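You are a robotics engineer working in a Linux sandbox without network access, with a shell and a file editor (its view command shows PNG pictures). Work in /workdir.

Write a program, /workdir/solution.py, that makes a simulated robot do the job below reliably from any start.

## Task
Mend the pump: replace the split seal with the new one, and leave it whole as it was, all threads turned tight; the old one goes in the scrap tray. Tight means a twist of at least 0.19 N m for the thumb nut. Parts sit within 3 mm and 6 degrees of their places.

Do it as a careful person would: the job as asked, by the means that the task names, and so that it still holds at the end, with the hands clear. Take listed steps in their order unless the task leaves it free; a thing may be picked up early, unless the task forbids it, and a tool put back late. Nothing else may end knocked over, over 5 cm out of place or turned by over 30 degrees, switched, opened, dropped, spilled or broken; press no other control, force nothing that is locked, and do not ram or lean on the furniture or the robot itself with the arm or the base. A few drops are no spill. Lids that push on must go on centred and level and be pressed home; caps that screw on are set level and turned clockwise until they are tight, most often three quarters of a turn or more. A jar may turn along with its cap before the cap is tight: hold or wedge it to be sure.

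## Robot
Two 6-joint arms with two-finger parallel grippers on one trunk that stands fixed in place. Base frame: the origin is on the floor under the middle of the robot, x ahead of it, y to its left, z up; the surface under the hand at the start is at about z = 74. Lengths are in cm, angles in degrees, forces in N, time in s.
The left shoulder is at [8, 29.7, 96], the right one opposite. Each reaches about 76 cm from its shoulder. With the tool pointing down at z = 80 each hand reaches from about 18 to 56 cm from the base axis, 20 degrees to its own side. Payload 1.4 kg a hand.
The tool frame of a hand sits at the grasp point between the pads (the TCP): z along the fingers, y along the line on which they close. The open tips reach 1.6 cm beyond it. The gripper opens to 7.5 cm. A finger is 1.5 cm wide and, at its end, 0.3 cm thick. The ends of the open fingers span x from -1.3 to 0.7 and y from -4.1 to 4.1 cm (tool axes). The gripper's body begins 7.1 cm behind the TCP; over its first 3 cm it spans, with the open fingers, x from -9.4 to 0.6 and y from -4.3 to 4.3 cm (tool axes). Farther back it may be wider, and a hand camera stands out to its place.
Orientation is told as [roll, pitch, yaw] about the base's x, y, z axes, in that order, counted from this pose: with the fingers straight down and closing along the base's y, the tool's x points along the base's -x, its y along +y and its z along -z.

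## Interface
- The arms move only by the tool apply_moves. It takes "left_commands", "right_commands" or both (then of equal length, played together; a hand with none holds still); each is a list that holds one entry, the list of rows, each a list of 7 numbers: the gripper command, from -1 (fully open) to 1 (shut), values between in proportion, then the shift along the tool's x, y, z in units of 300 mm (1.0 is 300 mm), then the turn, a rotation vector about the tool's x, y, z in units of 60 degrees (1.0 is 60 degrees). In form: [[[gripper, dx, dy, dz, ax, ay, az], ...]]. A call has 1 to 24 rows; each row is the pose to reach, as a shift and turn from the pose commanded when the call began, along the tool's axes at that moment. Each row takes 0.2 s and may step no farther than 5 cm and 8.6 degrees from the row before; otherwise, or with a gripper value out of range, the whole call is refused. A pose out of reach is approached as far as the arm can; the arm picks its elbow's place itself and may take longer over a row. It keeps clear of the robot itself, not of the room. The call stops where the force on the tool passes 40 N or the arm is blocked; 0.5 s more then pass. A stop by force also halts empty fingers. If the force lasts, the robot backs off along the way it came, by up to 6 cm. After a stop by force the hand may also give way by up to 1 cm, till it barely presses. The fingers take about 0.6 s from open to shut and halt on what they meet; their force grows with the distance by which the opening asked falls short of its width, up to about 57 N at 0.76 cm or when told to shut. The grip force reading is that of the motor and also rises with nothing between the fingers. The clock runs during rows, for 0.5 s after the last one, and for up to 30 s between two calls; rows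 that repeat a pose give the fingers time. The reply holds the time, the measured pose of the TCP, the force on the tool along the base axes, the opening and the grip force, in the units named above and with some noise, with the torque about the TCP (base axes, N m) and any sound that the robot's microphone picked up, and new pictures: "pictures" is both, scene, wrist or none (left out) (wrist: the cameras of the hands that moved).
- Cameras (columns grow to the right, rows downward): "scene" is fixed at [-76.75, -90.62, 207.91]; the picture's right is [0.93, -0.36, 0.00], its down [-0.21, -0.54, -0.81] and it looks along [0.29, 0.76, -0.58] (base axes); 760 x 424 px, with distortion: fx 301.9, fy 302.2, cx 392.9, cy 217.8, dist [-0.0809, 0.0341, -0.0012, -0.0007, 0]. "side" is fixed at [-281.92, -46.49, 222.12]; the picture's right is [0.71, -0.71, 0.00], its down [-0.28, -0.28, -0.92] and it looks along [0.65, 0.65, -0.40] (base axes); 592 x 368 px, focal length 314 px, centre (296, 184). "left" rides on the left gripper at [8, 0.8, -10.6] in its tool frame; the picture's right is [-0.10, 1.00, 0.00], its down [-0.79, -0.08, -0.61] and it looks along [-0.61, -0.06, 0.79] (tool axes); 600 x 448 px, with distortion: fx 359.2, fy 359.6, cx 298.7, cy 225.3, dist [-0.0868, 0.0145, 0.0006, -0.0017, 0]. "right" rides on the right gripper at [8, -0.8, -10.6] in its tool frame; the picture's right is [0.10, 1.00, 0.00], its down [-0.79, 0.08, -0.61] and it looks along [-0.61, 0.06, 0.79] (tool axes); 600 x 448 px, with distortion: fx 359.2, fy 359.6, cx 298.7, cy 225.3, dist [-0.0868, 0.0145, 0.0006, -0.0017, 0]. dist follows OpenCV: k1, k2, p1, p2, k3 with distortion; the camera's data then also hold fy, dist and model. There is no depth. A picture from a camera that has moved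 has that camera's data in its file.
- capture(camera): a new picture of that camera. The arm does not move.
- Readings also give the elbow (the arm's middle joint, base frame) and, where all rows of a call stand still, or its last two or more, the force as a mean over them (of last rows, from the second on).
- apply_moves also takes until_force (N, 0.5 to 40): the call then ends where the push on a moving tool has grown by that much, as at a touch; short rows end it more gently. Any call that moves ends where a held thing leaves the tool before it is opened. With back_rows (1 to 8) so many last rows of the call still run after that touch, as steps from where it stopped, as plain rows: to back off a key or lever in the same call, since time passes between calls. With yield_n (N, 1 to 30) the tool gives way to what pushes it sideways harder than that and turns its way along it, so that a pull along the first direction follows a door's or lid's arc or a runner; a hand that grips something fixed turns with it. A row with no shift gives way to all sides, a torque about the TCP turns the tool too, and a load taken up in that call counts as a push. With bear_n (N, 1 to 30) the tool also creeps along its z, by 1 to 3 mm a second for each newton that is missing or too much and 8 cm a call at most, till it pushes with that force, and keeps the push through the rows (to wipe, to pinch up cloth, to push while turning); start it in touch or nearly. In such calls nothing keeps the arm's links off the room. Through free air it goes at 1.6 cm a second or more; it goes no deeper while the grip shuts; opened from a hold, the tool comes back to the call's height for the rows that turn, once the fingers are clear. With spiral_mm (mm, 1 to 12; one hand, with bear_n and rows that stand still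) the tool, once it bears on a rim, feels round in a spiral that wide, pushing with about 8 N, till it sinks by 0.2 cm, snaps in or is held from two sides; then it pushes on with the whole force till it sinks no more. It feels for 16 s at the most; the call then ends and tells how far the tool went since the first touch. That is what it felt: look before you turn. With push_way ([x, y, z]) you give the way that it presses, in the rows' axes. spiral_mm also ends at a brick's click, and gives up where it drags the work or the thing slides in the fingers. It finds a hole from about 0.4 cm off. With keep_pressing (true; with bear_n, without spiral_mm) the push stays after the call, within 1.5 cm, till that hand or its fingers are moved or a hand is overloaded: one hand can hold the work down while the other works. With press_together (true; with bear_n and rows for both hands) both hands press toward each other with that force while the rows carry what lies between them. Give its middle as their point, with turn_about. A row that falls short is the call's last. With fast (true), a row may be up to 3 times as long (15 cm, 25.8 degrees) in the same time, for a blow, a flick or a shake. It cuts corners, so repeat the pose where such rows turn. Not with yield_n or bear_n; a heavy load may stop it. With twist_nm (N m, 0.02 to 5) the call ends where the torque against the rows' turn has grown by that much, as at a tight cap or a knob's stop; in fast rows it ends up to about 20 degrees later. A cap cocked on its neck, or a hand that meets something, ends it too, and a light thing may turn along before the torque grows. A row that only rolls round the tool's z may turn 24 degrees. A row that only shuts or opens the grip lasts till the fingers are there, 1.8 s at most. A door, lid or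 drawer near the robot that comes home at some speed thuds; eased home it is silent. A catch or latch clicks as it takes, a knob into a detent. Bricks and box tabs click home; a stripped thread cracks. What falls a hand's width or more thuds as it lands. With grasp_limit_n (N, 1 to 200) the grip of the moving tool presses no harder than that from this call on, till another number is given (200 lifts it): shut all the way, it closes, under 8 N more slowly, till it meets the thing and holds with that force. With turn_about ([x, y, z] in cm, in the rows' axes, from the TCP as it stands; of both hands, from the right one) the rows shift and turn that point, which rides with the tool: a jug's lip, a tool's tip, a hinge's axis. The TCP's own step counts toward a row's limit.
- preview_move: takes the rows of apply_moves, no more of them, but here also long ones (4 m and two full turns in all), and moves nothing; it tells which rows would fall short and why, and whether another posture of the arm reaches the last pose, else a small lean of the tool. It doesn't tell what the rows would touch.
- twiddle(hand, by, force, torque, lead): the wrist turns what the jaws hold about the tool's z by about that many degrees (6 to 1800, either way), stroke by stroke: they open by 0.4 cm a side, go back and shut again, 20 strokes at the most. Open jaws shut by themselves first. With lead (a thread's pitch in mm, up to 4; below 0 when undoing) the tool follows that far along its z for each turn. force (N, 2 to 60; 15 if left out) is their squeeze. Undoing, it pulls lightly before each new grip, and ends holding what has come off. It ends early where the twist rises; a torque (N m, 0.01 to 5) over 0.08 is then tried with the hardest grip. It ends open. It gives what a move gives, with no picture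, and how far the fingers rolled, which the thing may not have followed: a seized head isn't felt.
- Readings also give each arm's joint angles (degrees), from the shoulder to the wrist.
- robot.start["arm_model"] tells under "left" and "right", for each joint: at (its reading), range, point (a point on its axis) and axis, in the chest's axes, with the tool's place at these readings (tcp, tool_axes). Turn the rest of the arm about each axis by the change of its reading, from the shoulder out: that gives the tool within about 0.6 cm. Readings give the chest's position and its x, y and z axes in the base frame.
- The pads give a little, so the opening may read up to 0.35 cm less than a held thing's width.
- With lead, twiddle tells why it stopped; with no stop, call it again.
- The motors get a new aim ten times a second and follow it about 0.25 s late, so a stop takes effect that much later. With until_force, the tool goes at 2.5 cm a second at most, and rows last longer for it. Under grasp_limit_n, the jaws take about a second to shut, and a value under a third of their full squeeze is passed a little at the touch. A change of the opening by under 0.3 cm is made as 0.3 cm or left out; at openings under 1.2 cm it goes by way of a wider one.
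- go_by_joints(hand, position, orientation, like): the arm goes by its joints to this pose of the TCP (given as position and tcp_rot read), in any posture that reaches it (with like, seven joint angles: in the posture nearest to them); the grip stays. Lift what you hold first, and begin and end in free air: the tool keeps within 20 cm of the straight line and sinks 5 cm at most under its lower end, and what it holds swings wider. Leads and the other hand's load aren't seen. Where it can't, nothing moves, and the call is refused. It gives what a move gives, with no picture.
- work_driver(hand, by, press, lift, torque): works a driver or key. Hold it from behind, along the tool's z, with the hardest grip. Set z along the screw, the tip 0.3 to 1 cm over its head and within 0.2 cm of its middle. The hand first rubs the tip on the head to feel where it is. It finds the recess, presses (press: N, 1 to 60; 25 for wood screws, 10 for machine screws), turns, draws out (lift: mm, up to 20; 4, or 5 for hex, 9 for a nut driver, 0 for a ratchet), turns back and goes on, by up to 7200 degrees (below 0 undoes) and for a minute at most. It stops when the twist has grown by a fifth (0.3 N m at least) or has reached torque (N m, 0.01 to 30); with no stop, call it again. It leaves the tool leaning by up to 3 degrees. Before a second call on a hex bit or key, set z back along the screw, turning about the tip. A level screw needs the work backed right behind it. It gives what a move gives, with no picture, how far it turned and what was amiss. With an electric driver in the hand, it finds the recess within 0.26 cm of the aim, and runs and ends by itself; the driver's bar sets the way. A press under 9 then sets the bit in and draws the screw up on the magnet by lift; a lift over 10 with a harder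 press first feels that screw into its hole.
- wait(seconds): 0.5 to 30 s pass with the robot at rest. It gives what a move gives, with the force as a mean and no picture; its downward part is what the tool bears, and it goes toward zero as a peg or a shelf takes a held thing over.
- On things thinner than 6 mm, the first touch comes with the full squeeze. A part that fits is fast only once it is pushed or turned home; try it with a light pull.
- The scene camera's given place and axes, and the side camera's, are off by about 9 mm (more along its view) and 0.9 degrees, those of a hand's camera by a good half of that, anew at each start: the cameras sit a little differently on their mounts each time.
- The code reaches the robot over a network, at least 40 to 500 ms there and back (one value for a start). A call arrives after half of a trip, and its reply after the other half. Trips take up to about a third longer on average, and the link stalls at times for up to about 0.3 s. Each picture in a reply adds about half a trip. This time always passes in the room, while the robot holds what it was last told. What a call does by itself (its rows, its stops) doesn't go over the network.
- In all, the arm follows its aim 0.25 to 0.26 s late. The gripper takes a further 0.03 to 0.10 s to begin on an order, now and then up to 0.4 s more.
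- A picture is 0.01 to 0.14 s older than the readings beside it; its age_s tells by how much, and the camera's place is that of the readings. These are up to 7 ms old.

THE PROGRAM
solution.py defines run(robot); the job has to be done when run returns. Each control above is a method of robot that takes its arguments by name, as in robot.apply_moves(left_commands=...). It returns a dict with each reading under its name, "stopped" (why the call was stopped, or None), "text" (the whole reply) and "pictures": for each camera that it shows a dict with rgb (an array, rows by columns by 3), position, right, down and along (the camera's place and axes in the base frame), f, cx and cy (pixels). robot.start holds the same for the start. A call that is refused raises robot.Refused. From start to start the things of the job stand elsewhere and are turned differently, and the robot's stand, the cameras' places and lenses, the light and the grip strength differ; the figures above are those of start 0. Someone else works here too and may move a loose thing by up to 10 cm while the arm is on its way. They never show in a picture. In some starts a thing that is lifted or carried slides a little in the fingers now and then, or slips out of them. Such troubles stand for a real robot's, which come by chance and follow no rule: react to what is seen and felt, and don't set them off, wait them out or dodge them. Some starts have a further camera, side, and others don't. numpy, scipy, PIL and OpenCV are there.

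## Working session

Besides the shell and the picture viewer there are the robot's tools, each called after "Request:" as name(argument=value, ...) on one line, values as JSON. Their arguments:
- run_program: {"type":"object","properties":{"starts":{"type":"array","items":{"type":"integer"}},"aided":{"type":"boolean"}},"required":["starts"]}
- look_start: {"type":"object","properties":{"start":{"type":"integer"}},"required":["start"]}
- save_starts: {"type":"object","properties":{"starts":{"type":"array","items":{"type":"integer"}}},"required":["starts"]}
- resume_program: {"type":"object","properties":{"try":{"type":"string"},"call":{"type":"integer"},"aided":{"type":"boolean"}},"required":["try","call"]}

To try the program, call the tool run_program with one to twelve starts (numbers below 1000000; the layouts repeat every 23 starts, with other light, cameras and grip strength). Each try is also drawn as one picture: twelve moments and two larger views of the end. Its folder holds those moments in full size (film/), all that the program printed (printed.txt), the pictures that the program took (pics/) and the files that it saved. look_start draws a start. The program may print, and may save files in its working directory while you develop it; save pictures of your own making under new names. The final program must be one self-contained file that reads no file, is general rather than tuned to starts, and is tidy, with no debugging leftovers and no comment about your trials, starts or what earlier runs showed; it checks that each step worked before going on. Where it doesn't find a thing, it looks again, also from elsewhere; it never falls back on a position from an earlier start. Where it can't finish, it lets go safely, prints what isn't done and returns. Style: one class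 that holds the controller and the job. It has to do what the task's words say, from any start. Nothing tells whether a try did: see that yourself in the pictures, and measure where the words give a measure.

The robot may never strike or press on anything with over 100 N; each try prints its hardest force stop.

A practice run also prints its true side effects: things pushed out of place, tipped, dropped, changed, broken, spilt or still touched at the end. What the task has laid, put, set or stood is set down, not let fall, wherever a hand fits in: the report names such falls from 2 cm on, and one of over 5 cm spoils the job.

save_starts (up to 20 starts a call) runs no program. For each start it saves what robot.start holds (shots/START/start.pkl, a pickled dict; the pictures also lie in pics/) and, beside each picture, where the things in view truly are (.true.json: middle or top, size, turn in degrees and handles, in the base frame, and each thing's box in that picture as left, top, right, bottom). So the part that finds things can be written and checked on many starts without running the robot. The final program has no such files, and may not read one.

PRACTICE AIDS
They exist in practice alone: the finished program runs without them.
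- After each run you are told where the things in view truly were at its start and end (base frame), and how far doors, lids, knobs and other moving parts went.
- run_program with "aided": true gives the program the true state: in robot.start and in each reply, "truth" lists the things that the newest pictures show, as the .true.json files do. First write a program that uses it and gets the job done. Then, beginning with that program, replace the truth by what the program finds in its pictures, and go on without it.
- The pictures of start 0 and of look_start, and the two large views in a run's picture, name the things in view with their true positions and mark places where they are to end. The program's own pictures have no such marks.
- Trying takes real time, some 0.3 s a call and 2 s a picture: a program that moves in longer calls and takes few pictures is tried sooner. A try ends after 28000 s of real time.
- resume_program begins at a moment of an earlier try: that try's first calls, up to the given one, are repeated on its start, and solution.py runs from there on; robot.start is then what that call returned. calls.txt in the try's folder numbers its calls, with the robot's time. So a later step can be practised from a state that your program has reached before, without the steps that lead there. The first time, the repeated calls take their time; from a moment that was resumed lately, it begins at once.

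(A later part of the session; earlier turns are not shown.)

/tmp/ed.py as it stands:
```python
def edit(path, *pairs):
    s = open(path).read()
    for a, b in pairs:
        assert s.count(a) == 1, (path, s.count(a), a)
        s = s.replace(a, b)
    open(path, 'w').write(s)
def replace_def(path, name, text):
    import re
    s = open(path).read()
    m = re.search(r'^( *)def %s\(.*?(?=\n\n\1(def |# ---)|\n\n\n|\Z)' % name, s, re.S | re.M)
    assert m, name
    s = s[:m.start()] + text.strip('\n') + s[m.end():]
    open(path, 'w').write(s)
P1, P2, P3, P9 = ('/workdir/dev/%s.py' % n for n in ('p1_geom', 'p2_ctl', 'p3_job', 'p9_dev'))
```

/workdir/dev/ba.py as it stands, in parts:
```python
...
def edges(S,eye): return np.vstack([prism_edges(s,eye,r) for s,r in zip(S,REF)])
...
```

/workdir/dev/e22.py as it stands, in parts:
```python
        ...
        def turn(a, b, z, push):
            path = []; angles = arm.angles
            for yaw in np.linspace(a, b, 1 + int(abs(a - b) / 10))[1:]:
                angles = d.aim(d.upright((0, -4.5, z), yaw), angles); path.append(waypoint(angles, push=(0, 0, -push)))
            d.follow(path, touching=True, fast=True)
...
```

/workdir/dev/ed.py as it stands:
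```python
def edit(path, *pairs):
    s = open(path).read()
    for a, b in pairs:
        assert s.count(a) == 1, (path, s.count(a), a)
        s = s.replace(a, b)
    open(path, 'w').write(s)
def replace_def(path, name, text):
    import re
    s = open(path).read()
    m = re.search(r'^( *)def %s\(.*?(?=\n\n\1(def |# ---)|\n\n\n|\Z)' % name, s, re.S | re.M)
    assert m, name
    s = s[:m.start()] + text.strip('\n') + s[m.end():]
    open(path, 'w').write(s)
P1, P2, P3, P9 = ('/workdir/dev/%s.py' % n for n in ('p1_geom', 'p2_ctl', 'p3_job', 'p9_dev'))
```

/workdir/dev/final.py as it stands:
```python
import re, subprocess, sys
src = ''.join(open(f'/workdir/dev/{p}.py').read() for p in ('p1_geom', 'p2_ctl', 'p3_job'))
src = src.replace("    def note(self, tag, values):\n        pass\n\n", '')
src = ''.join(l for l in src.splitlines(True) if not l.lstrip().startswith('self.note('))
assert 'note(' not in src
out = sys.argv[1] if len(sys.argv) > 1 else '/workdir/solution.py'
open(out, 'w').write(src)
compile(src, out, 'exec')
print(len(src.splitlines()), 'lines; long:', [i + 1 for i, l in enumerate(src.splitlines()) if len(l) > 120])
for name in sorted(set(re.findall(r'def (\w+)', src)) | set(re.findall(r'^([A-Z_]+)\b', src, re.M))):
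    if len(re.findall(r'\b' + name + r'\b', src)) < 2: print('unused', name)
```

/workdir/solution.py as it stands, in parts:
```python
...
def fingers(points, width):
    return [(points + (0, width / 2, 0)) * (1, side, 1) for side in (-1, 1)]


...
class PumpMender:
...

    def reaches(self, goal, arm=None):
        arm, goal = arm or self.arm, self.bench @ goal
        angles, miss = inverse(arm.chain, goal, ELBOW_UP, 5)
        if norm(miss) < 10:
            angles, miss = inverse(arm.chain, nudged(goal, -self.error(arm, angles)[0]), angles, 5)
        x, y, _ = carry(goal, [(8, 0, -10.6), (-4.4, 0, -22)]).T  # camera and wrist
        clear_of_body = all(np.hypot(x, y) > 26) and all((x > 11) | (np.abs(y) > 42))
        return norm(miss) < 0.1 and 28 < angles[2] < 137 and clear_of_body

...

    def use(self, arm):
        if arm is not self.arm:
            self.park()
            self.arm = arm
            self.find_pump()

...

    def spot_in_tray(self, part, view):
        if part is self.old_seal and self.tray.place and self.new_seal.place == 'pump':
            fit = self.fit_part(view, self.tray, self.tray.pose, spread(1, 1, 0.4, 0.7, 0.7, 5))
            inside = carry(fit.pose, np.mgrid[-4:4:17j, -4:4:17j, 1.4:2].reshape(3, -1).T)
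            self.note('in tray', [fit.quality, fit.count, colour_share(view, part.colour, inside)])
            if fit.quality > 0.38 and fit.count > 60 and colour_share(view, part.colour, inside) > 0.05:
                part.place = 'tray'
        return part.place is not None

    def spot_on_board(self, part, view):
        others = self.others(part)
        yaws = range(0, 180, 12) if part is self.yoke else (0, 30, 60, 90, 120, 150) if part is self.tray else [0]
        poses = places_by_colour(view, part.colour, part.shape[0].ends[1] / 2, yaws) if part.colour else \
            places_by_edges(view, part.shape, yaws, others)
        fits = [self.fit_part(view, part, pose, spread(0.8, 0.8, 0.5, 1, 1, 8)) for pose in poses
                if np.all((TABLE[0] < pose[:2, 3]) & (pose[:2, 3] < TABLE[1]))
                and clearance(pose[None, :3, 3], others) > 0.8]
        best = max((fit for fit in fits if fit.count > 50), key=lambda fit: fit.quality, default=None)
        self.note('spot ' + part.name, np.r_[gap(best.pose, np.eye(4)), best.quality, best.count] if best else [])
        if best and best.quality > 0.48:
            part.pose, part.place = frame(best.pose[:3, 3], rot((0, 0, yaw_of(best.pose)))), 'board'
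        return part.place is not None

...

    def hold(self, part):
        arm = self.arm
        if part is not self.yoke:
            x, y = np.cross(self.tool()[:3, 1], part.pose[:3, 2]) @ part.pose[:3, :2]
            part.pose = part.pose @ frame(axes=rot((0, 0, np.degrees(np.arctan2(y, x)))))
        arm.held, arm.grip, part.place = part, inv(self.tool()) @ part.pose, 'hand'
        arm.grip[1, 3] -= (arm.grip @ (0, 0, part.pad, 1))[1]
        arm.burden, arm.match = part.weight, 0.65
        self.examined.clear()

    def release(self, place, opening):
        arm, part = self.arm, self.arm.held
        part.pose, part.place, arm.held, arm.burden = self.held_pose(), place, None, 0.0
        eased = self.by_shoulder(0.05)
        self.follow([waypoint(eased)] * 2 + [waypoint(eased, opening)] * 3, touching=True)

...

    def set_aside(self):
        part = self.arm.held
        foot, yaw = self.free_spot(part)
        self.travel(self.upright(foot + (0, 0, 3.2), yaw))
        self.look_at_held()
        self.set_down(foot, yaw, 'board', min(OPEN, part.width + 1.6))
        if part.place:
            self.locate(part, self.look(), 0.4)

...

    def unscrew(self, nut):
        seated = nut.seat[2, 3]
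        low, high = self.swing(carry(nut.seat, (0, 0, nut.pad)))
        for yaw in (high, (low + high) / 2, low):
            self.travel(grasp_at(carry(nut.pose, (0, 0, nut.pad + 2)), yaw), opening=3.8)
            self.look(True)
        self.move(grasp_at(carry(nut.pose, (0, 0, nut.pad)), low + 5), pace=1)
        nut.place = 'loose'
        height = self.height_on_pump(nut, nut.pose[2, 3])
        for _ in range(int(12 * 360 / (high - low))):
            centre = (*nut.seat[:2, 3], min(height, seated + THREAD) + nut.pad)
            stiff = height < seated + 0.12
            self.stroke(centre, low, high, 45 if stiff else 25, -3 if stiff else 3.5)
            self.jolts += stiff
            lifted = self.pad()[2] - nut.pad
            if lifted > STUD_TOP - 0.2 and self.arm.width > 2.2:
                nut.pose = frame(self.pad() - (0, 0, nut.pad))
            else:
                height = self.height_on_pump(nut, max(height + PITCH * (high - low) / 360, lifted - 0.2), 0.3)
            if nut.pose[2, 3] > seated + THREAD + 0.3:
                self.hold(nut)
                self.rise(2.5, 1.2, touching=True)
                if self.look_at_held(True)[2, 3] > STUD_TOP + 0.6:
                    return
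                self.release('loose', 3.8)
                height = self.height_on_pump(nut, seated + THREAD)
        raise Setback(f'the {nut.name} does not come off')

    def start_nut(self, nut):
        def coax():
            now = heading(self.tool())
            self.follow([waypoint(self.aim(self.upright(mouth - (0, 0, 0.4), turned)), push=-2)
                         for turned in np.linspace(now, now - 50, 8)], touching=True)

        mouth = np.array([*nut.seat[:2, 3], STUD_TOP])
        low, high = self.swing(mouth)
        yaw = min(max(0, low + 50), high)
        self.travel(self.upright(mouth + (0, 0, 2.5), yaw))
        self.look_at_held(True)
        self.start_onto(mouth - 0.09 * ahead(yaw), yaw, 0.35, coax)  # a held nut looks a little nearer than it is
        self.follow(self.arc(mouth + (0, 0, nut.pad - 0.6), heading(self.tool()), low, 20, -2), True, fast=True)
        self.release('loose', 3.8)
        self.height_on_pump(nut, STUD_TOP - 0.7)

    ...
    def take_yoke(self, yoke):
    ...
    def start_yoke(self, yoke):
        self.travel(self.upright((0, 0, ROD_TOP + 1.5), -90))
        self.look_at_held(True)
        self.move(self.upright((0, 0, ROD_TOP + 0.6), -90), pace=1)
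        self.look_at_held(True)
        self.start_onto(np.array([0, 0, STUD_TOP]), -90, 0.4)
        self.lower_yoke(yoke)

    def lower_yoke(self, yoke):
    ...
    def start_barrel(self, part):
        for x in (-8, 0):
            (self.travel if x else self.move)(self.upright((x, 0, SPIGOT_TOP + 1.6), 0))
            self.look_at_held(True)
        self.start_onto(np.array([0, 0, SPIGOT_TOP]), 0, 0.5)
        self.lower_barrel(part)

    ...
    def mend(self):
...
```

```bash
cd /workdir; sed -n 341,665p dev/p3_job.py; cat dev/p9_dev.py; cat dev/full.py
```

```text
        """Turns a seated nut in small steps until the twist is reached; returns how far it turned."""
        centre, turned = carry(nut.seat, (0, 0, nut.pad)), 0
        low, high = self.reach_nut(nut)
        low, high = max(low, -100), min(high, 40)
        while turned < 720:
            self.stroke(centre, high, high - 4, 45, -3)
            yaw, twist = high - 4, 0.0
            while yaw > low and twist < TIGHT:
                yaw = max(low, yaw - np.clip((TIGHT + 0.06 - twist) / 0.028, 4, 10))
                self.follow([waypoint(self.aim(grasp_at(centre, yaw)), push=-3)] * 4, touching=True)
                self.jolts += 1
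                twist = max(twist, self.readings[f'{self.arm.name}_wrist_torque'][2])
                self.note('twist', [yaw, heading(self.tool()), self.readings[f'{self.arm.name}_wrist_torque'][2]])
            turned += high - yaw
            self.follow([waypoint(self.arm.angles)] * 2 + [waypoint(self.arm.angles, 3.8)] * 2, touching=True)
            if twist >= TIGHT:
                self.rise(2.5)
                return turned
            self.look(True)
        raise Setback(f'the {nut.name} does not get tight')

    # ------------------------------------------------------------ the yoke and the cylinder

    def take_yoke(self, yoke):
        self.reach_onto(carry(yoke.pose, (0, 0, yoke.pad)), -90, TILT, 5.2, (5, 2, 0))
        self.grip(yoke)
        self.move(self.upright((0, 0, STUD_TOP + 0.4), -90), pace=0.5, touching=True)
        for x, y in ((0, 0), (0.4, 0), (-0.4, 0), (0, 0.4), (0, -0.4)):
            self.move(self.upright((x, y, ROD_TOP + 1.7), -90), pace=1.2, touching=True)
            if self.look_at_held(True)[2, 3] > ROD_TOP + 0.5:
                return
        self.release('loose', 5.2)
        raise Setback('the yoke does not come off')

    def start_yoke(self, yoke):
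        self.travel(self.upright((0, 0, ROD_TOP + 1.5), -90))
        self.look_at_held(True)
        self.move(self.upright((0, 0, ROD_TOP + 0.6), -90), pace=1)
        self.look_at_held(True)
        self.start_onto(np.array([0, 0, STUD_TOP]), -90, 0.4)
        self.lower_yoke(yoke)

    def lower_yoke(self, yoke):
        if yoke.place == 'loose':
            self.reach_onto(carry(yoke.pose, (0, 0, yoke.pad)), -90, TILT, 5.2, (4, 1.5, 0))
            self.grip(yoke)
        for push, (x, y) in zip((1, 2, 3, 4, 5, 6), ((0, 0), (0, 0), (0.4, 0), (-0.4, 0), (0, 0.4), (0, -0.4))):
            self.move(self.upright((x, y, yoke.seat[2, 3]), -90), pace=0.4, touching=True, push=-push)
            if self.look_at_held(True)[2, 3] < yoke.seat[2, 3] + 0.25:
                break
        self.release('loose', 5.2)
        height = self.height_on_pump(yoke, yoke.pose[2, 3])
        self.rise(4)
        if height > yoke.seat[2, 3] + 0.35:
            raise Setback('the yoke does not go down')
        yoke.place, yoke.pose = 'pump', yoke.seat

    def take_barrel(self, part):
        """The piston's rod carries the cylinder, the spacer and the guide bush, so that they stay together."""
        self.reach_onto(carry(part.pose, (0, 0, part.pad)), 0, TILT, 3.4, (4, 1.8, 0))
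        self.grip(part)
        self.arm.grip = self.with_stroke(STROKE)
        for force in (0, 2, 4):
            self.move(self.upright((0, 0, SPIGOT_TOP + 1.5), 0), pace=0.7, touching=True, push=force)
            if self.look_at_held(True)[2, 3] > SPIGOT_TOP + 0.7:
                return self.move(self.upright((-8, 0, SPIGOT_TOP + 1.5), 0), pace=2)
        raise Setback('the cylinder does not come off')

    def start_barrel(self, part):
        for x in (-8, 0):
            (self.travel if x else self.move)(self.upright((x, 0, SPIGOT_TOP + 1.6), 0))
            self.look_at_held(True)
        self.start_onto(np.array([0, 0, SPIGOT_TOP]), 0, 0.5)
        self.lower_barrel(part)

    def lower_barrel(self, part):
        """Pushes the piston home by its rod, and then the cylinder by the guide bush."""
        if part.place == 'loose':
            self.reach_onto(carry(part.pose, (0, 0, part.pad)), 0, TILT, 3.4, (4, 1.8, 0))
            self.grip(part)
        self.arm.burden, self.arm.grip = 0.0, self.with_stroke(0)
        goal = self.upright(part.seat[:3, 3], 0)
        self.move(goal, pace=0.5, touching=True)
        for force in (3, 7, 12):
            self.press(goal, force)
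            self.note('piston', self.held_pose()[:3, 3])
        self.release('loose', 3.0)
        if self.height_on_pump(part, part.seat[2, 3] + 0.3, 0.4) > part.seat[2, 3] + 0.15:
            on_bush = grasp_at(carry(part.seat, (0.3, 0, 8.2)), 0)
            self.move(on_bush, pace=0.5, touching=True)
            for force in (5, 12):
                self.press(on_bush, force)
        self.rise(4)
        if self.height_on_pump(part, part.seat[2, 3] + 0.2, 0.3) > part.seat[2, 3] + 0.35:
            raise Setback('the cylinder does not go down')
        part.place, part.pose = 'pump', part.seat

    # ------------------------------------------------------------ the seals

    def seal_grasp(self, seal, height, roll=0.0):
        """The pose with the pads at a height beside a seal on the pump, rolled about its middle."""
        middle, x, y = carry(seal.pose, (0, 0, 0.5)), 0, 0
        if lean(seal.pose) > ASKEW:
            x, y = middle[0], np.clip(middle[1], -1.0, 1.1)
            roll = np.clip(10 - 5 * abs(x), 4, 8) * np.clip(3 * seal.pose[0, 2], -1, 1)
        grasp = grasp_at((x, y + SEAL_Y, height), -90, SEAL_TILT - 5.5 * y)
        return frame(middle, rot((0, roll, 0))) @ frame(-middle) @ grasp

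    def rock_seal(self, seal, top):
        """Rocks the clamped seal up the spigot until the pads are above top; tells whether it has come free before.

        A straight pull would lift the pump. Once it is out of its seat, the seal gives in the jaws.
        """
        firm = self.arm.width - 0.12
        for count in range(24):
            start = self.pad()[2]
            rocked = waypoint(self.aim(self.seal_grasp(seal, start, 7 * (-1) ** count)), push=4 + count // 3)
            stuck = self.follow([rocked] * 3, touching=True) and self.arm.width > firm
            self.jolts += 1
            seal.pose = raised(seal.pose, self.pad()[2] - start)
            self.note('rock', self.pad())
            if not stuck or self.pad()[2] > top:
                return not stuck
        return False

    def take_seal(self, seal):
        """The studs let the fingers reach only the top edge of a seated seal, so it is taken anew half way up."""
        if self.pad()[2] > 12 or norm(self.pad()[:2]) > 2.5:
            self.reach_onto((0, SEAL_Y, 4.3), -90, SEAL_TILT, 7.0, (12, 5))
        self.move(self.seal_grasp(seal, 7.5), pace=1, opening=7.0)
        for _ in range(5):
            height, askew = self.height_on_pump(seal, seal.pose[2, 3]), lean(seal.pose) > ASKEW
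            seated, low = height < 3.9 and not askew, 4.3 if askew else max(4.3, height + 0.4)
            for z in (6.4 + 0.8 * askew, low)[int(self.pad()[2] < 7):]:
                self.move(self.seal_grasp(seal, z), pace=0.7, touching=z < 6)
                self.look(True)
            self.clamp(seal, 40, 4.3 if askew else 4.5, 0.6 + 0.5 * askew)
            seal.place, depth = 'loose', self.pad() - seal.pose[:3, 3]
            if askew or self.rock_seal(seal, self.pad()[2] + 4.15 - height if seated else 7):
                self.rise(1.5, 0.4, touching=True)
                self.move(self.seal_grasp(seal, 10), pace=0.7)
                left = colour_share(self.look(), seal.colour, contour(2.0, SPIGOT_TOP - 0.3)[:, :3])
                self.note('left on pump', [left])
                if left < 0.15:
                    seal.pose = frame(self.pad() - depth, seal.pose[:3, :3])
                    self.hold(seal)
                    self.look_at_held(True)
                    return self.move(raised(self.tool(), STUD_TOP + 2.5 - self.pad()[2]), pace=2)
            else:
                self.follow([waypoint(self.aim(self.seal_grasp(seal, self.pad()[2])))] * 3, touching=True)
            self.set_jaws(7.0)
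            self.move(self.seal_grasp(seal, min(self.pad()[2], 7.5)), pace=1, touching=True)
        raise Setback(f'the {seal.name} does not come off')

    def start_seal(self, seal):
        """Lays a seal into the spigot's chamfer; let go off the middle, it would tip across the spigot."""
        self.travel(self.upright((0, 0, STUD_TOP + 1.5), -90))
        for height, pace in ((9, 2), (SPIGOT_TOP + 0.9, 1)):
            self.look_at_held(True)
            self.check_hold()
            self.move(self.upright((0, 0, height), -90), pace=pace)
        self.line_up(np.array([0, 0, SPIGOT_TOP]))
        caught = SPIGOT_TOP - 0.13
        for depth in (-0.2, 0.05, 0.3, 0.55):
            self.lower_to(SPIGOT_TOP - depth)
            foot = self.look_at_held(True)[:3, 3]
            for _ in range(3):
                if norm(foot[:2]) > 0.12 and foot[2] > caught:
                    self.follow([waypoint(self.by_wrist(-0.7 * foot[:2]))] * 2, touching=True)
                    foot = self.look_at_held(True)[:3, 3]
            if foot[2] < caught:
                break
        self.release('loose', 6.2)
        self.height_on_pump(seal, seal.pose[2, 3])

    def press_point(self, seal):
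        """Where the fingertips bear on a seal, toward its higher end, and the opening that sets them on its face."""
        top, (slope_x, slope_y, level) = carry(seal.pose, (0, 0, 1)), seal.pose[:3, 2]
        y = np.clip(top[1] - 0.2 - 5 * slope_y, -1.1, 0.8)
        half = np.sqrt(max(2.2 ** 2 - (y - top[1]) ** 2, 1) * (1 - slope_x ** 2))
        height = top[2] + (abs(slope_x) * half - slope_y * (y - top[1])) / level
        beside_spigot = height < SPIGOT_TOP + 0.6
        return np.array([0 if beside_spigot else top[0], y, height]), max(2 * half - 0.3, 3.8 * beside_spigot)

    def press_seal(self, seal):
        """Presses a seal home with the fingertips, on both sides of the spigot; one that is stuck is taken off."""
        if self.pad()[2] > 12 or norm(self.pad()[:2]) > 2.5:
            self.reach_onto((0, SEAL_Y, SPIGOT_TOP + 3.5), -90, SEAL_TILT, 4.1, (9, 2.5))
        drift, home = np.zeros(3), False
        for force in (2, 4, 7, 10, 13, 17, 22, 26, 26, 28):
            if norm(carry(seal.pose, (0, 0, 0.5))[:2]) > 0.6 or lean(seal.pose) > ASKEW:
                break
            point, opening = self.press_point(seal)
            goal = frame(point - drift, attitude(-90, TILT - 5 * point[1])) @ frame(-TIP)
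            self.move(raised(goal, 0.9), pace=0.7, touching=True)
            self.set_jaws(opening)
            self.look(True)
            self.move(goal, pace=0.5, touching=True)
            drift += 0.7 * (carry(self.tool(), TIP) - point) * (1, 1, 0)
            self.note('tips', carry(self.tool(), TIP))
            self.follow([waypoint(self.aim(goal), push=-force * share) for share in (0.4, 0.7, 1, 1)], touching=True)
            self.note('tips', carry(self.tool(), TIP))
            self.jolts += 1
            self.move(raised(goal, 0.9), pace=0.5, touching=True)
            home = self.height_on_pump(seal, seal.pose[2, 3]) < seal.seat[2, 3] + 0.2
            if home and force > 20:
                break
        if not home and seal.pose[2, 3] > 3.7:
            return self.take_seal(seal)
        self.move(self.seal_grasp(seal, 8), self.seal_grasp(seal, STUD_TOP + 2.5))
        if not home:
            raise Setback('the new seal does not go home')
        seal.place, seal.pose = 'pump', seal.seat

    # ------------------------------------------------------------ the whole job

    def advance(self, part, place):
        """Takes the next step that brings a part nearer to a place."""
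        take, start, finish = (self.take_seal, self.start_seal, self.press_seal) if part.shape is SEAL else \
            (self.unscrew, self.start_nut, self.run_down) if part.shape is NUT else \
            (self.take_yoke, self.start_yoke, self.lower_yoke) if part is self.yoke else \
            (self.take_barrel, self.start_barrel, self.lower_barrel)
        arm = self.arms['right' if place == 'tray' else 'left']
        self.note(f'>> {part.name}: {part.place} -> {place}', [])
        if part.place is None:
            self.find(part)
        elif part.place == 'board':
            self.fetch(part, arm)
        elif part.place != 'hand':
            self.use(self.arms['left'])
            (finish if place == 'pump' else take)(part)
        elif place == 'tray' and self.arm is arm:
            self.scrap()
        elif place == 'pump' and self.arm is arm and self.sits_well():
            start(part)
        else:
            self.set_aside()

    def bring(self, part, place):
        for _ in range(15):
            if part.place == place:
                return
            self.advance(part, place)
        raise Setback(f'the {part.name} does not get to the {place}')

    def tighten_both(self):
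        """Tightens the nuts in turn until neither gives more than the play of the hand."""
        self.use(self.arms['left'])
        for count in range(5):
            if max([self.tighten(nut) for nut in self.nuts]) < 50 and count:
                return
        raise Setback('the nuts do not stay tight')

    def back_off(self):
        """Frees the hand, lifts it and makes sure where the pump and the held part are."""
        arm = self.arm
        if not arm.held:
            self.set_jaws(min(OPEN, arm.width + 1.2))
        if arm.held is self.barrel and norm(self.held_pose()[:2, 3]) < 5:
            arm.grip = self.with_stroke(STROKE)
            self.move(*(self.upright((x, 0, SPIGOT_TOP + 1.6), 0) for x in (0, -8)), pace=1, touching=True)
        elif arm.held is not self.barrel:
            self.rise(np.clip(ROD_TOP + 2.5 - self.pad()[2], 1, 20 if norm(self.pad()[:2]) < 8 else 3), touching=True)
        if not self.register(self.snapshot(), 5):
            self.find_pump()
        if arm.held:
            self.look_at_held()

    def start_afresh(self):
        """Lays down what the hand holds, and looks for the pump as if it had been moved."""
        if self.arm.held:
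            self.set_aside()
        self.jolts += 100
        self.find_pump()

    def attempt(self, step, *arguments):
        """Makes a step, and again after a setback."""
        for count in range(ATTEMPTS):
            try:
                if count:
                    self.back_off()
                if count and count % 2 == 0:
                    self.start_afresh()
                return step(*arguments)
            except Setback as setback:
                print(f'Setback: {setback}.')
                if count == ATTEMPTS - 1:
                    raise

    def plan(self):
        """The job's steps: what each achieves, and the method that makes it with its arguments."""
        return [('find the pump', self.use, self.arms['left']),
                *((f'find the {part.name}', self.bring, part, 'board') for part in (self.new_seal, self.tray)),
                *((f'take off the {part.name}', self.bring, part, 'board')
                  for part in (*self.nuts, self.yoke, self.barrel, self.old_seal)),
                *((f'fit the {part.name}', self.bring, part, 'pump')
                  for part in (self.new_seal, self.barrel, self.yoke, *self.nuts[::-1])),
                ('tighten the nuts', self.tighten_both),
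                ('put the old seal in the scrap tray', self.bring, self.old_seal, 'tray')]

    def mend(self):
        steps = self.plan()
        try:
            while steps:
                self.attempt(*steps[0][1:])
                steps.pop(0)
            print('The pump is mended, and the old seal lies in the scrap tray.')
        except Setback:
            print('Not done: ' + '; '.join(step[0] for step in steps) + '.')
            with suppress(Setback):
                self.back_off()
            with suppress(Setback):
                if self.arm.held:
                    self.set_aside()
        with suppress(Setback):
            self.park()


def run(robot):
    PumpMender(robot).mend()


# ======================= development only =======================
import pickle, os, sys, base64, zlib, time, traceback
np.set_printoptions(precision=2, suppress=True, linewidth=200)
_fit_edges = fit_edges
FITS = []; LOG = []
def fit_edges(view, edges_from, place, prior, *a):
    f = _fit_edges(view, edges_from, place, prior, *a)
    pose = place(f.step); E = unmasked(view, pose, edges_from(inv(pose)[:3, 3])) if f.count else []
    if len(E):
        uv, n = project_edges(view, pose, E); f.uv = uv; f.q = match_edges(view, uv, n, 1.)[2]
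    FITS.append((view, f))
    return f
def describe(T):
    r = Rotation.from_matrix(T[:3, :3] @ np.diag([-1., 1, -1])).as_euler('xyz', degrees=True)
    return '%s yaw %.1f tilt %.1f roll %.1f' % (T[:3, 3], r[2], -r[1], r[0])
class Proxy:
    def __init__(s, robot): s.r = robot; s.n = 0; s.start = robot.start; s.Refused = robot.Refused; s.truth = robot.start.get('truth')
    def __getattr__(s, k):
        f = getattr(s.r, k)
        def g(*a, **kw):
            s.n += 1; r = f(*a, **kw); s.truth = r.get('truth', s.truth)
            LOG.append((k, kw, {x: v for x, v in r.items() if x not in ('pictures', 'truth', 'text')}))
            if r.get('stopped'): print('   [call %d stopped: %s]' % (s.n, r['stopped']))
            extra = [l for l in r.get('text', '').split('\n') if not l.startswith(('left_', 'right_', 'time_s', 'chest', 'taken', 'left joints allow', 'right joints allow', 'stops so far', 'stopped in'))]
            if extra: print('   [call %d] %s' % (s.n, ' | '.join(extra)))
            return r
        return g
class Dev(PumpMender):
    VERBOSE = False; PARTS = False; done = 0
    def __init__(self, robot):
        robot = Proxy(robot); self.k = 0; self.views = []; self.reg = ''
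        if not globals().get('STATE'):
            super().__init__(robot)
        else:
            self.__dict__.update(pickle.loads(zlib.decompress(base64.b64decode(STATE))))
            self.robot = robot; robot.n = self.calls; self.examined = getattr(self, 'examined', [])
            self.old_seal.shape = self.new_seal.shape = SEAL; self.yoke.shape, self.tray.shape = YOKE, TRAY
            for nut in self.nuts: nut.shape = NUT
            self.barrel.shape = BARREL
            for arm in self.arms.values(): arm.motors = getattr(arm, 'motors', arm.chain)
            if 'left_position' in robot.start: self.readings = robot.start
    def plan(self):
        self.steps = super().plan()[self.done:getattr(self, 'until', None)]
        return self.steps
    def attempt(self, *a):
        self.fails = 0
        r = super().attempt(*a); self.done += 1
        return r
    def advance(self, part, place):
        self.checkpoint(); self.true(); return super().advance(part, place)
    def tighten(self, nut):
        self.checkpoint(); r = super().tighten(nut); print('   turned', r); self.true(); return r
    def back_off(self):
        self.fails += 1; self.total = getattr(self, 'total', 0) + 1
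        if self.fails > 5 or self.total > 12: raise RuntimeError('dev limit')
        self.true(); return super().back_off()
    def checkpoint(self):
        self.calls = self.robot.n
        d = {k: v for k, v in self.__dict__.items() if k not in ('robot', 'views', 'steps', 'until')}
        d['readings'] = {k: v for k, v in d['readings'].items() if k not in ('pictures', 'truth')}
        open('state_%d.txt' % self.calls, 'w').write(base64.b64encode(zlib.compress(pickle.dumps(d))).decode())
    def snapshot(self):
        self.flush(); v = super().snapshot(); self.k += 1; v.k = self.k; self.views.append(v); self.reg = ''
        v.meta = dict(read=self.arm.read, angles=self.arm.angles, width=self.arm.width, call=self.robot.n, arm=self.arm.name, travel=self.arm.travel, mount=self.arm.mount, truth=self.robot.truth, bench=self.bench)
        return v
    def flush(self, log=False):
        for v in self.views:
            fits = [f for w, f in FITS if w.rgb is v.rgb]
            if len(fits) > 3: fits = [f for f in fits if getattr(f, 'show', 0)] + sorted([f for f in fits if not getattr(f, 'show', 0)], key=lambda f: -f.quality * min(f.count, 60))[:1]
            d = {k: x for k, x in vars(v).items() if k not in ('du', 'dv', 'free', 'rgb')}
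            d['png'] = cv2.imencode('.png', v.rgb)[1]; d['fits'] = [(f.uv, f.q, f.quality) for f in fits if hasattr(f, 'uv')]
            pickle.dump(d, open('v%03d.pkl' % v.k, 'wb'))
        self.views = []; FITS.clear(); sys.stdout.flush()
        if log: pickle.dump(({x: v for x, v in self.robot.start.items() if x != 'pictures'}, LOG), open('log.pkl', 'wb'))
    def register(self, view, doubt=2, least=150, quality=0.38, guess=None):
        view.meta.update(tool0=self.tool(), cov0=self.error(self.arm, self.arm.angles)[1], bench=self.bench, pump=BLOCK + self.shapes('pump'), others=self.shapes('loose', 'board') + self.held_shape())
        ok = super().register(view, doubt, least, quality, guess); f = FITS[-1][1]; f.show = 1
        view.meta['reg'] = (ok, f.quality, f.count, f.step)
        self.reg = '%s%.2f/%d' % ('r' if ok else 'X', f.quality, f.count)
        if self.VERBOSE or (not ok and f.count >= 150) or norm(f.step[:3]) > .5: print('  v%d reg %s q %.2f n %d step %s' % (view.k, ok, f.quality, f.count, f.step))
        return ok
    def say(self, tag):
        R, h = self.readings, self.arm.name
        print(tag, describe(self.tool()), 'w', R[h + '_gripper_width'], R[h + '_gripper_force'], 'F', R[h + '_contact_force'], 'T', R[h + '_wrist_torque'], 'sl', self.arm.command - self.arm.angles, 't', R['time_s'])
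    def true(self, *names):
        if self.robot.truth: print('     truth', '; '.join('%s %s%s%s' % (t['name'].replace('pump ', '').replace('thumb ', '').replace('valve ', '').replace(' seal', '')[:5], ','.join('%g' % x for x in np.subtract(t['centre'], self.origin()).round(1) + 0), ' y%d' % t.get('yaw', 0) if t['name'][-4:] in ('yoke', 'lock') else '', ' t%d' % t['tilt'] if t.get('tilt') else '') for t in self.robot.truth if any(n in t['name'] for n in names or ('seal', 'nut', 'yoke', 'cyl', 'piston', 'block')) and 'centre' in t))
    def origin(self):
        for t in self.robot.truth or []:
            if t['name'] == 'valve block': self.org = np.array([*t['centre'][:2], 74.8])
        return getattr(self, 'org', np.zeros(3))
    def note(self, tag, values):
        if tag.startswith('>>'): print(tag, 'call', self.robot.n, 't', self.readings['time_s'], self.arm.name)
        else: print('   ', tag, ' '.join('%g' % x for x in np.round(values, 2) + 0), 'Fz', self.readings[self.arm.name + '_contact_force'][2], 'w', self.arm.width, 'v%d' % self.k, self.reg)
def run(robot):
    out = sys.stdout; sys.stdout = open('log.txt', 'w')
    d = Dev(robot)
    try:
        d.mend()
    except Exception:
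        print(traceback.format_exc()); print(traceback.format_exc()[-600:], file=out)
    finally:
        d.true(); d.flush(True); sys.stdout.close(); sys.stdout = out
        print(' | '.join(l.strip()[:70] for l in open('log.txt') if l.startswith(('Setback', 'Not done', 'The pump')))[-500:])
```

```bash
cd /workdir; ls runs | tail -30; cat > /tmp/hq.py <<'E'
import glob,re
import numpy as np
rows=[]
for f in sorted(glob.glob('/workdir/runs/*/log.txt')):
    run=f.split('/')[-2]
    if int(re.findall(r'\d+',run)[0])<52: continue
    cur=None
    for l in open(f):
        if l.startswith('>>'): cur=l.split(':')[0][3:]; what=l.split(':')[1].split('call')[0]
        if cur and 'seal' in cur and l.strip().startswith('held'):
            v=l.split()
            rows.append((float(v[7]),run,cur,what,v[11],v[12]))
rows.sort()
print(len(rows))
for r in rows[:25]: print(r)
E
python3 /tmp/hq.py
```

```text
054_start32
055_start24
055_start32
055_start36
055_start39
055_start40
055_start41
055_start42
055_start46
055_start47
055_start48
055_start49
055_start53
056_start39
057_start39
058_start39
059_start46
060_start36
061_start54
061_start55
061_start56
061_start57
061_start58
061_start59
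061_start60
061_start61
061_start62
061_start63
061_start64
061_start65
538
(0.22, '055_start48', 'new seal', ' hand -> pump ', '4.32', 'v98')
(0.23, '061_start63', 'old seal', ' board -> tray ', '4.49', 'v178')
(0.32, '061_start54', 'new seal', ' hand -> pump ', '4.85', 'v84')
(0.36, '061_start57', 'old seal', ' pump -> board ', '4.38', 'v65')
(0.45, '061_start65', 'old seal', ' pump -> board ', '4.23', 'v77')
(0.46, '061_start64', 'old seal', ' pump -> board ', '4.36', 'v61')
(0.51, '052_start24', 'old seal', ' pump -> board ', '4.13', 'v69')
(0.51, '055_start46', 'old seal', ' pump -> board ', '4.18', 'v84')
(0.51, '061_start63', 'old seal', ' pump -> board ', '4.15', 'v67')
(0.52, '055_start47', 'new seal', ' hand -> pump ', '4.89', 'v79')
(0.53, '061_start57', 'old seal', ' hand -> board ', '4.38', 'v66')
(0.56, '061_start55', 'old seal', ' hand -> board ', '4.28', 'v80')
(0.57, '061_start54', 'new seal', ' loose -> pump ', '4.18', 'v90')
(0.59, '055_start46', 'old seal', ' hand -> board ', '4.18', 'v85')
(0.6, '055_start48', 'new seal', ' loose -> pump ', '4.32', 'v97')
(0.61, '052_start33', 'old seal', ' pump -> board ', '4.28', 'v66')
(0.62, '052_start24', 'old seal', ' hand -> board ', '4.13', 'v70')
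(0.62, '052_start27', 'old seal', ' pump -> board ', '4.44', 'v64')
(0.62, '055_start41', 'old seal', ' pump -> board ', '4.22', 'v70')
(0.62, '061_start55', 'old seal', ' pump -> board ', '4.28', 'v79')
(0.62, '061_start61', 'old seal', ' pump -> board ', '4.35', 'v63')
(0.63, '061_start54', 'new seal', ' hand -> pump ', '4.18', 'v91')
(0.63, '061_start54', 'old seal', ' pump -> board ', '4.37', 'v64')
(0.64, '052_start33', 'old seal', ' hand -> board ', '4.28', 'v67')
(0.64, '052_start35', 'old seal', ' pump -> board ', '4.33', 'v61')
```

```bash
cd /workdir; cat > /tmp/e.py <<'E'
exec(open('/workdir/dev/ed.py').read())
edit(P2,
("""        others = self.others(part)
        yaws = range(0, 180, 12) if part is self.yoke else (0, 30, 60, 90, 120, 150) if part is self.tray else [0]
""","""        \"\"\"Looks for a part by its colour or, if it has none, by its edges.\"\"\"
        others = self.others(part)
        yaws = range(0, 180, 12 if part is self.yoke else 30 if part is self.tray else 180)
"""),
("""    def spot_in_tray(self, part, view):
""","""    def spot_in_tray(self, part, view):
        \"\"\"Looks whether the old seal, once it has been replaced, lies in the scrap tray.\"\"\"
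"""),
("""    def reaches(self, goal, arm=None):
""","""    def reaches(self, goal, arm=None):
        \"\"\"Whether an arm gets to a pose with some room to its joints' limits and to the robot's body.\"\"\"
"""),
("""    def use(self, arm):
""","""    def use(self, arm):
        \"\"\"Hands the work over to an arm.\"\"\"
"""),
)
edit(P3,
("""    def hold(self, part):
""","""    def hold(self, part):
        \"\"\"From now on the part rides with the hand, centred between the jaws.\"\"\"
"""),
("""    def release(self, place, opening):
""","""    def release(self, place, opening):
        \"\"\"Eases off the push and lets go.\"\"\"
"""),
("""    def set_aside(self):
""","""    def set_aside(self):
        \"\"\"Stands the held part on a clear place of the board.\"\"\"
"""),
("""    def unscrew(self, nut):
""","""    def unscrew(self, nut):
        \"\"\"Undoes a nut stroke by stroke, pulling lightly, until it comes away in the fingers.\"\"\"
"""),
("""    def start_nut(self, nut):
""","""    def start_nut(self, nut):
        \"\"\"Sets the held nut on its stud and gives it a first turn.\"\"\"
"""),
("""    def take_yoke(self, yoke):
""","""    def take_yoke(self, yoke):
        \"\"\"Lifts the yoke off the studs and the piston's rod, easing it sideways if it binds.\"\"\"
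"""),
("""    def start_yoke(self, yoke):
""","""    def start_yoke(self, yoke):
        \"\"\"Threads the held yoke over the piston's rod and then onto both studs.\"\"\"
"""),
("""    def lower_yoke(self, yoke):
""","""    def lower_yoke(self, yoke):
        \"\"\"Slides the yoke down onto the guide bush.\"\"\"
"""),
("""    def start_barrel(self, part):
""","""    def start_barrel(self, part):
        \"\"\"Brings the held cylinder in between the studs from the front, and onto the spigot.\"\"\"
"""),
("""    def mend(self):
""","""    def mend(self):
        \"\"\"Does the job. If a step cannot be made, it tells what is left and lays down what it holds.\"\"\"
"""),
)
E
python3 /tmp/e.py; python3 dev/final.py; python3 -m pyflakes solution.py 2>&1 | head; grep -n '#' solution.py | grep -v -- '------' | cut -c1-170
```

```text
1808 lines; long: []
unused __init__
python3.13: No module named pyflakes
95:STIFFNESS = np.array([1.4, 1.4, 1.4, 0.175, 0.175, 0.175])  # N m a degree
96:# The usual errors of the joints' readings; the last column tilts the hand and leaves the fingertips in place.
239:BOARD = np.array([16.0, 34.0])  # from the pump to the board's edges; the leaflet rises behind the far one
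240:TABLE = np.array([(-28, -40), (22, 62)])  # the corners of the open space in which a lost part may lie
253:NUT_RIMS = [prism(1.3, 0.52, 1.58)]  # glints blur them, but they tell which way a nut lies
254:# How a nut may come to rest: upright, upside down, on its rim, or on its rim and its boss.
259:BARREL = [prism(2.29, 0, 6.4), prism(2.28, 6.4, 7.4), prism(1.05, 7.4, 8.2, rims=()),  # cylinder, guide bush
260:          prism(0.6, 8.2, 11.2, rims=(1,), bevel=0.2)]  # the piston's rod
295:# The two edges of a finger that show against the background, in the tool frame with the jaws shut.
320:# Hue, its tolerance and the least saturation, on OpenCV's scales.
549:    # A long edge or a line of print shows on both sides of a point as well.
560:WORKPLACE = (41.0, 12.0, 74.8)  # where the search for the pump begins, at the height of the board
562:PITCH, THREAD = 0.125, 0.75  # a nut's rise in one turn, and until it is free
563:TIGHT = 0.38  # N m as read, of which about 0.05 is the wrist's friction
564:STROKE = 1.8  # how far the piston may rise before the cylinder comes along
566:TILT = 20  # of the fingers from the vertical, so that the gripper's body clears the pump
567:SEAL_HOLD = 4.85  # the opening that holds a seal and leaves it nearly round
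568:ASKEW = 18  # a seal that leans more than this lies across the spigot and cannot be pressed level
569:SEAL_TILT, SEAL_Y = 22.5, -0.5  # with this tilt and the pads this far ahead the hand passes both studs
570:PAD = np.array([-0.1, 0, 0.95])  # the middle of the pads' ends, in the tool frame
571:TIP = np.array([0.55, 0, 1.58])  # the fingers' lowest corner
572:TOPPLED = 20  # a part that leans more than this does not stand
573:STEEPEST = (-35, 42)  # the tilts at which the gripper's body and its camera just clear the board
574:ATTEMPTS = 10  # at each step of the job
623:        chain.range[2, 0] = 20  # the elbow is kept bent
705:        x, y, _ = carry(goal, [(8, 0, -10.6), (-4.4, 0, -22)]).T  # camera and wrist
897:            # Under load the arm bends and the pump tips, which holds for this picture only.
1165:        elif TOPPLED < lean(pose) < 135:  # along a lying nut, best so that tilting the hand the other way raises it
1192:            opening = SEAL_HOLD - 0.35 * (part is self.old_seal)  # being split, the old one is softer
1254:        usual = np.add(part.spot, (0.6 * (49 - self.bench[0, 3]), 0))  # further out where the pump is near the robot
1298:        if lean(part.pose) > TOPPLED:  # the hand rights a toppled nut by tilting from one extreme to the other
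1467:        self.start_onto(mouth - 0.09 * ahead(yaw), yaw, 0.35, coax)  # a held nut looks a little nearer than it is
```

```bash
cd /workdir; cp solution.py dev/final_a.py; for p in p1_geom p2_ctl p3_job; do cp dev/$p.py dev/${p%%_*}_v12.py; done; sed -n 1140,1160p solution.py
```

```text
        if part is self.tray or not near or part is self.new_seal and self.old_seal.place in ('pump', 'loose'):
            return False
        fits = [self.fit_part(view, part, raised(part.seat, rise), spread(0.1, 0.1, 0.4, 3, 3, 1))
                for rise in (0, 0.8, 1.6, 2.4)]
        if part.shape is SEAL:
            poses = [frame(aside * ahead(yaw) + (0, 0, 4.9), rot(tilt * ahead(yaw + 90))) @ frame((0, 0, -0.5))
                     for aside, tilt in ((0.2, 20), (0.7, 29), (1.2, 29)) for yaw in range(0, 360, 45)]
            poses += [part.pose] * bool(norm(part.pose[:3, 3] - (0, 0, 4.4)) < 2)
            fits += [self.fit_part(view, part, pose, spread(0.3, 0.3, 0.3, 6, 6, 1)) for pose in poses]
        best = max(fits, key=lambda fit: fit.quality * (fit.count > 60))
        if best.quality > least and best.count > 60:
            part.pose, part.place = best.pose, 'loose'
        return part.place is not None
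    # ------------------------------------------------------------ taking from the board and setting down

    def grasp_for(self, part, pose, yaw, tilt):
        """The pose that takes a part: a seal so that it fits between the studs, the yoke so that it hides little."""
        forward_by = 0.3 if part.shape is SEAL else -0.5 if part is self.yoke else 0
        higher_by = 0.55 if lean(pose) > 135 else 0
        return grasp_at(carry(pose, (0, 0, part.pad)) + forward_by * ahead(yaw) + (0, 0, higher_by), yaw, tilt)
```

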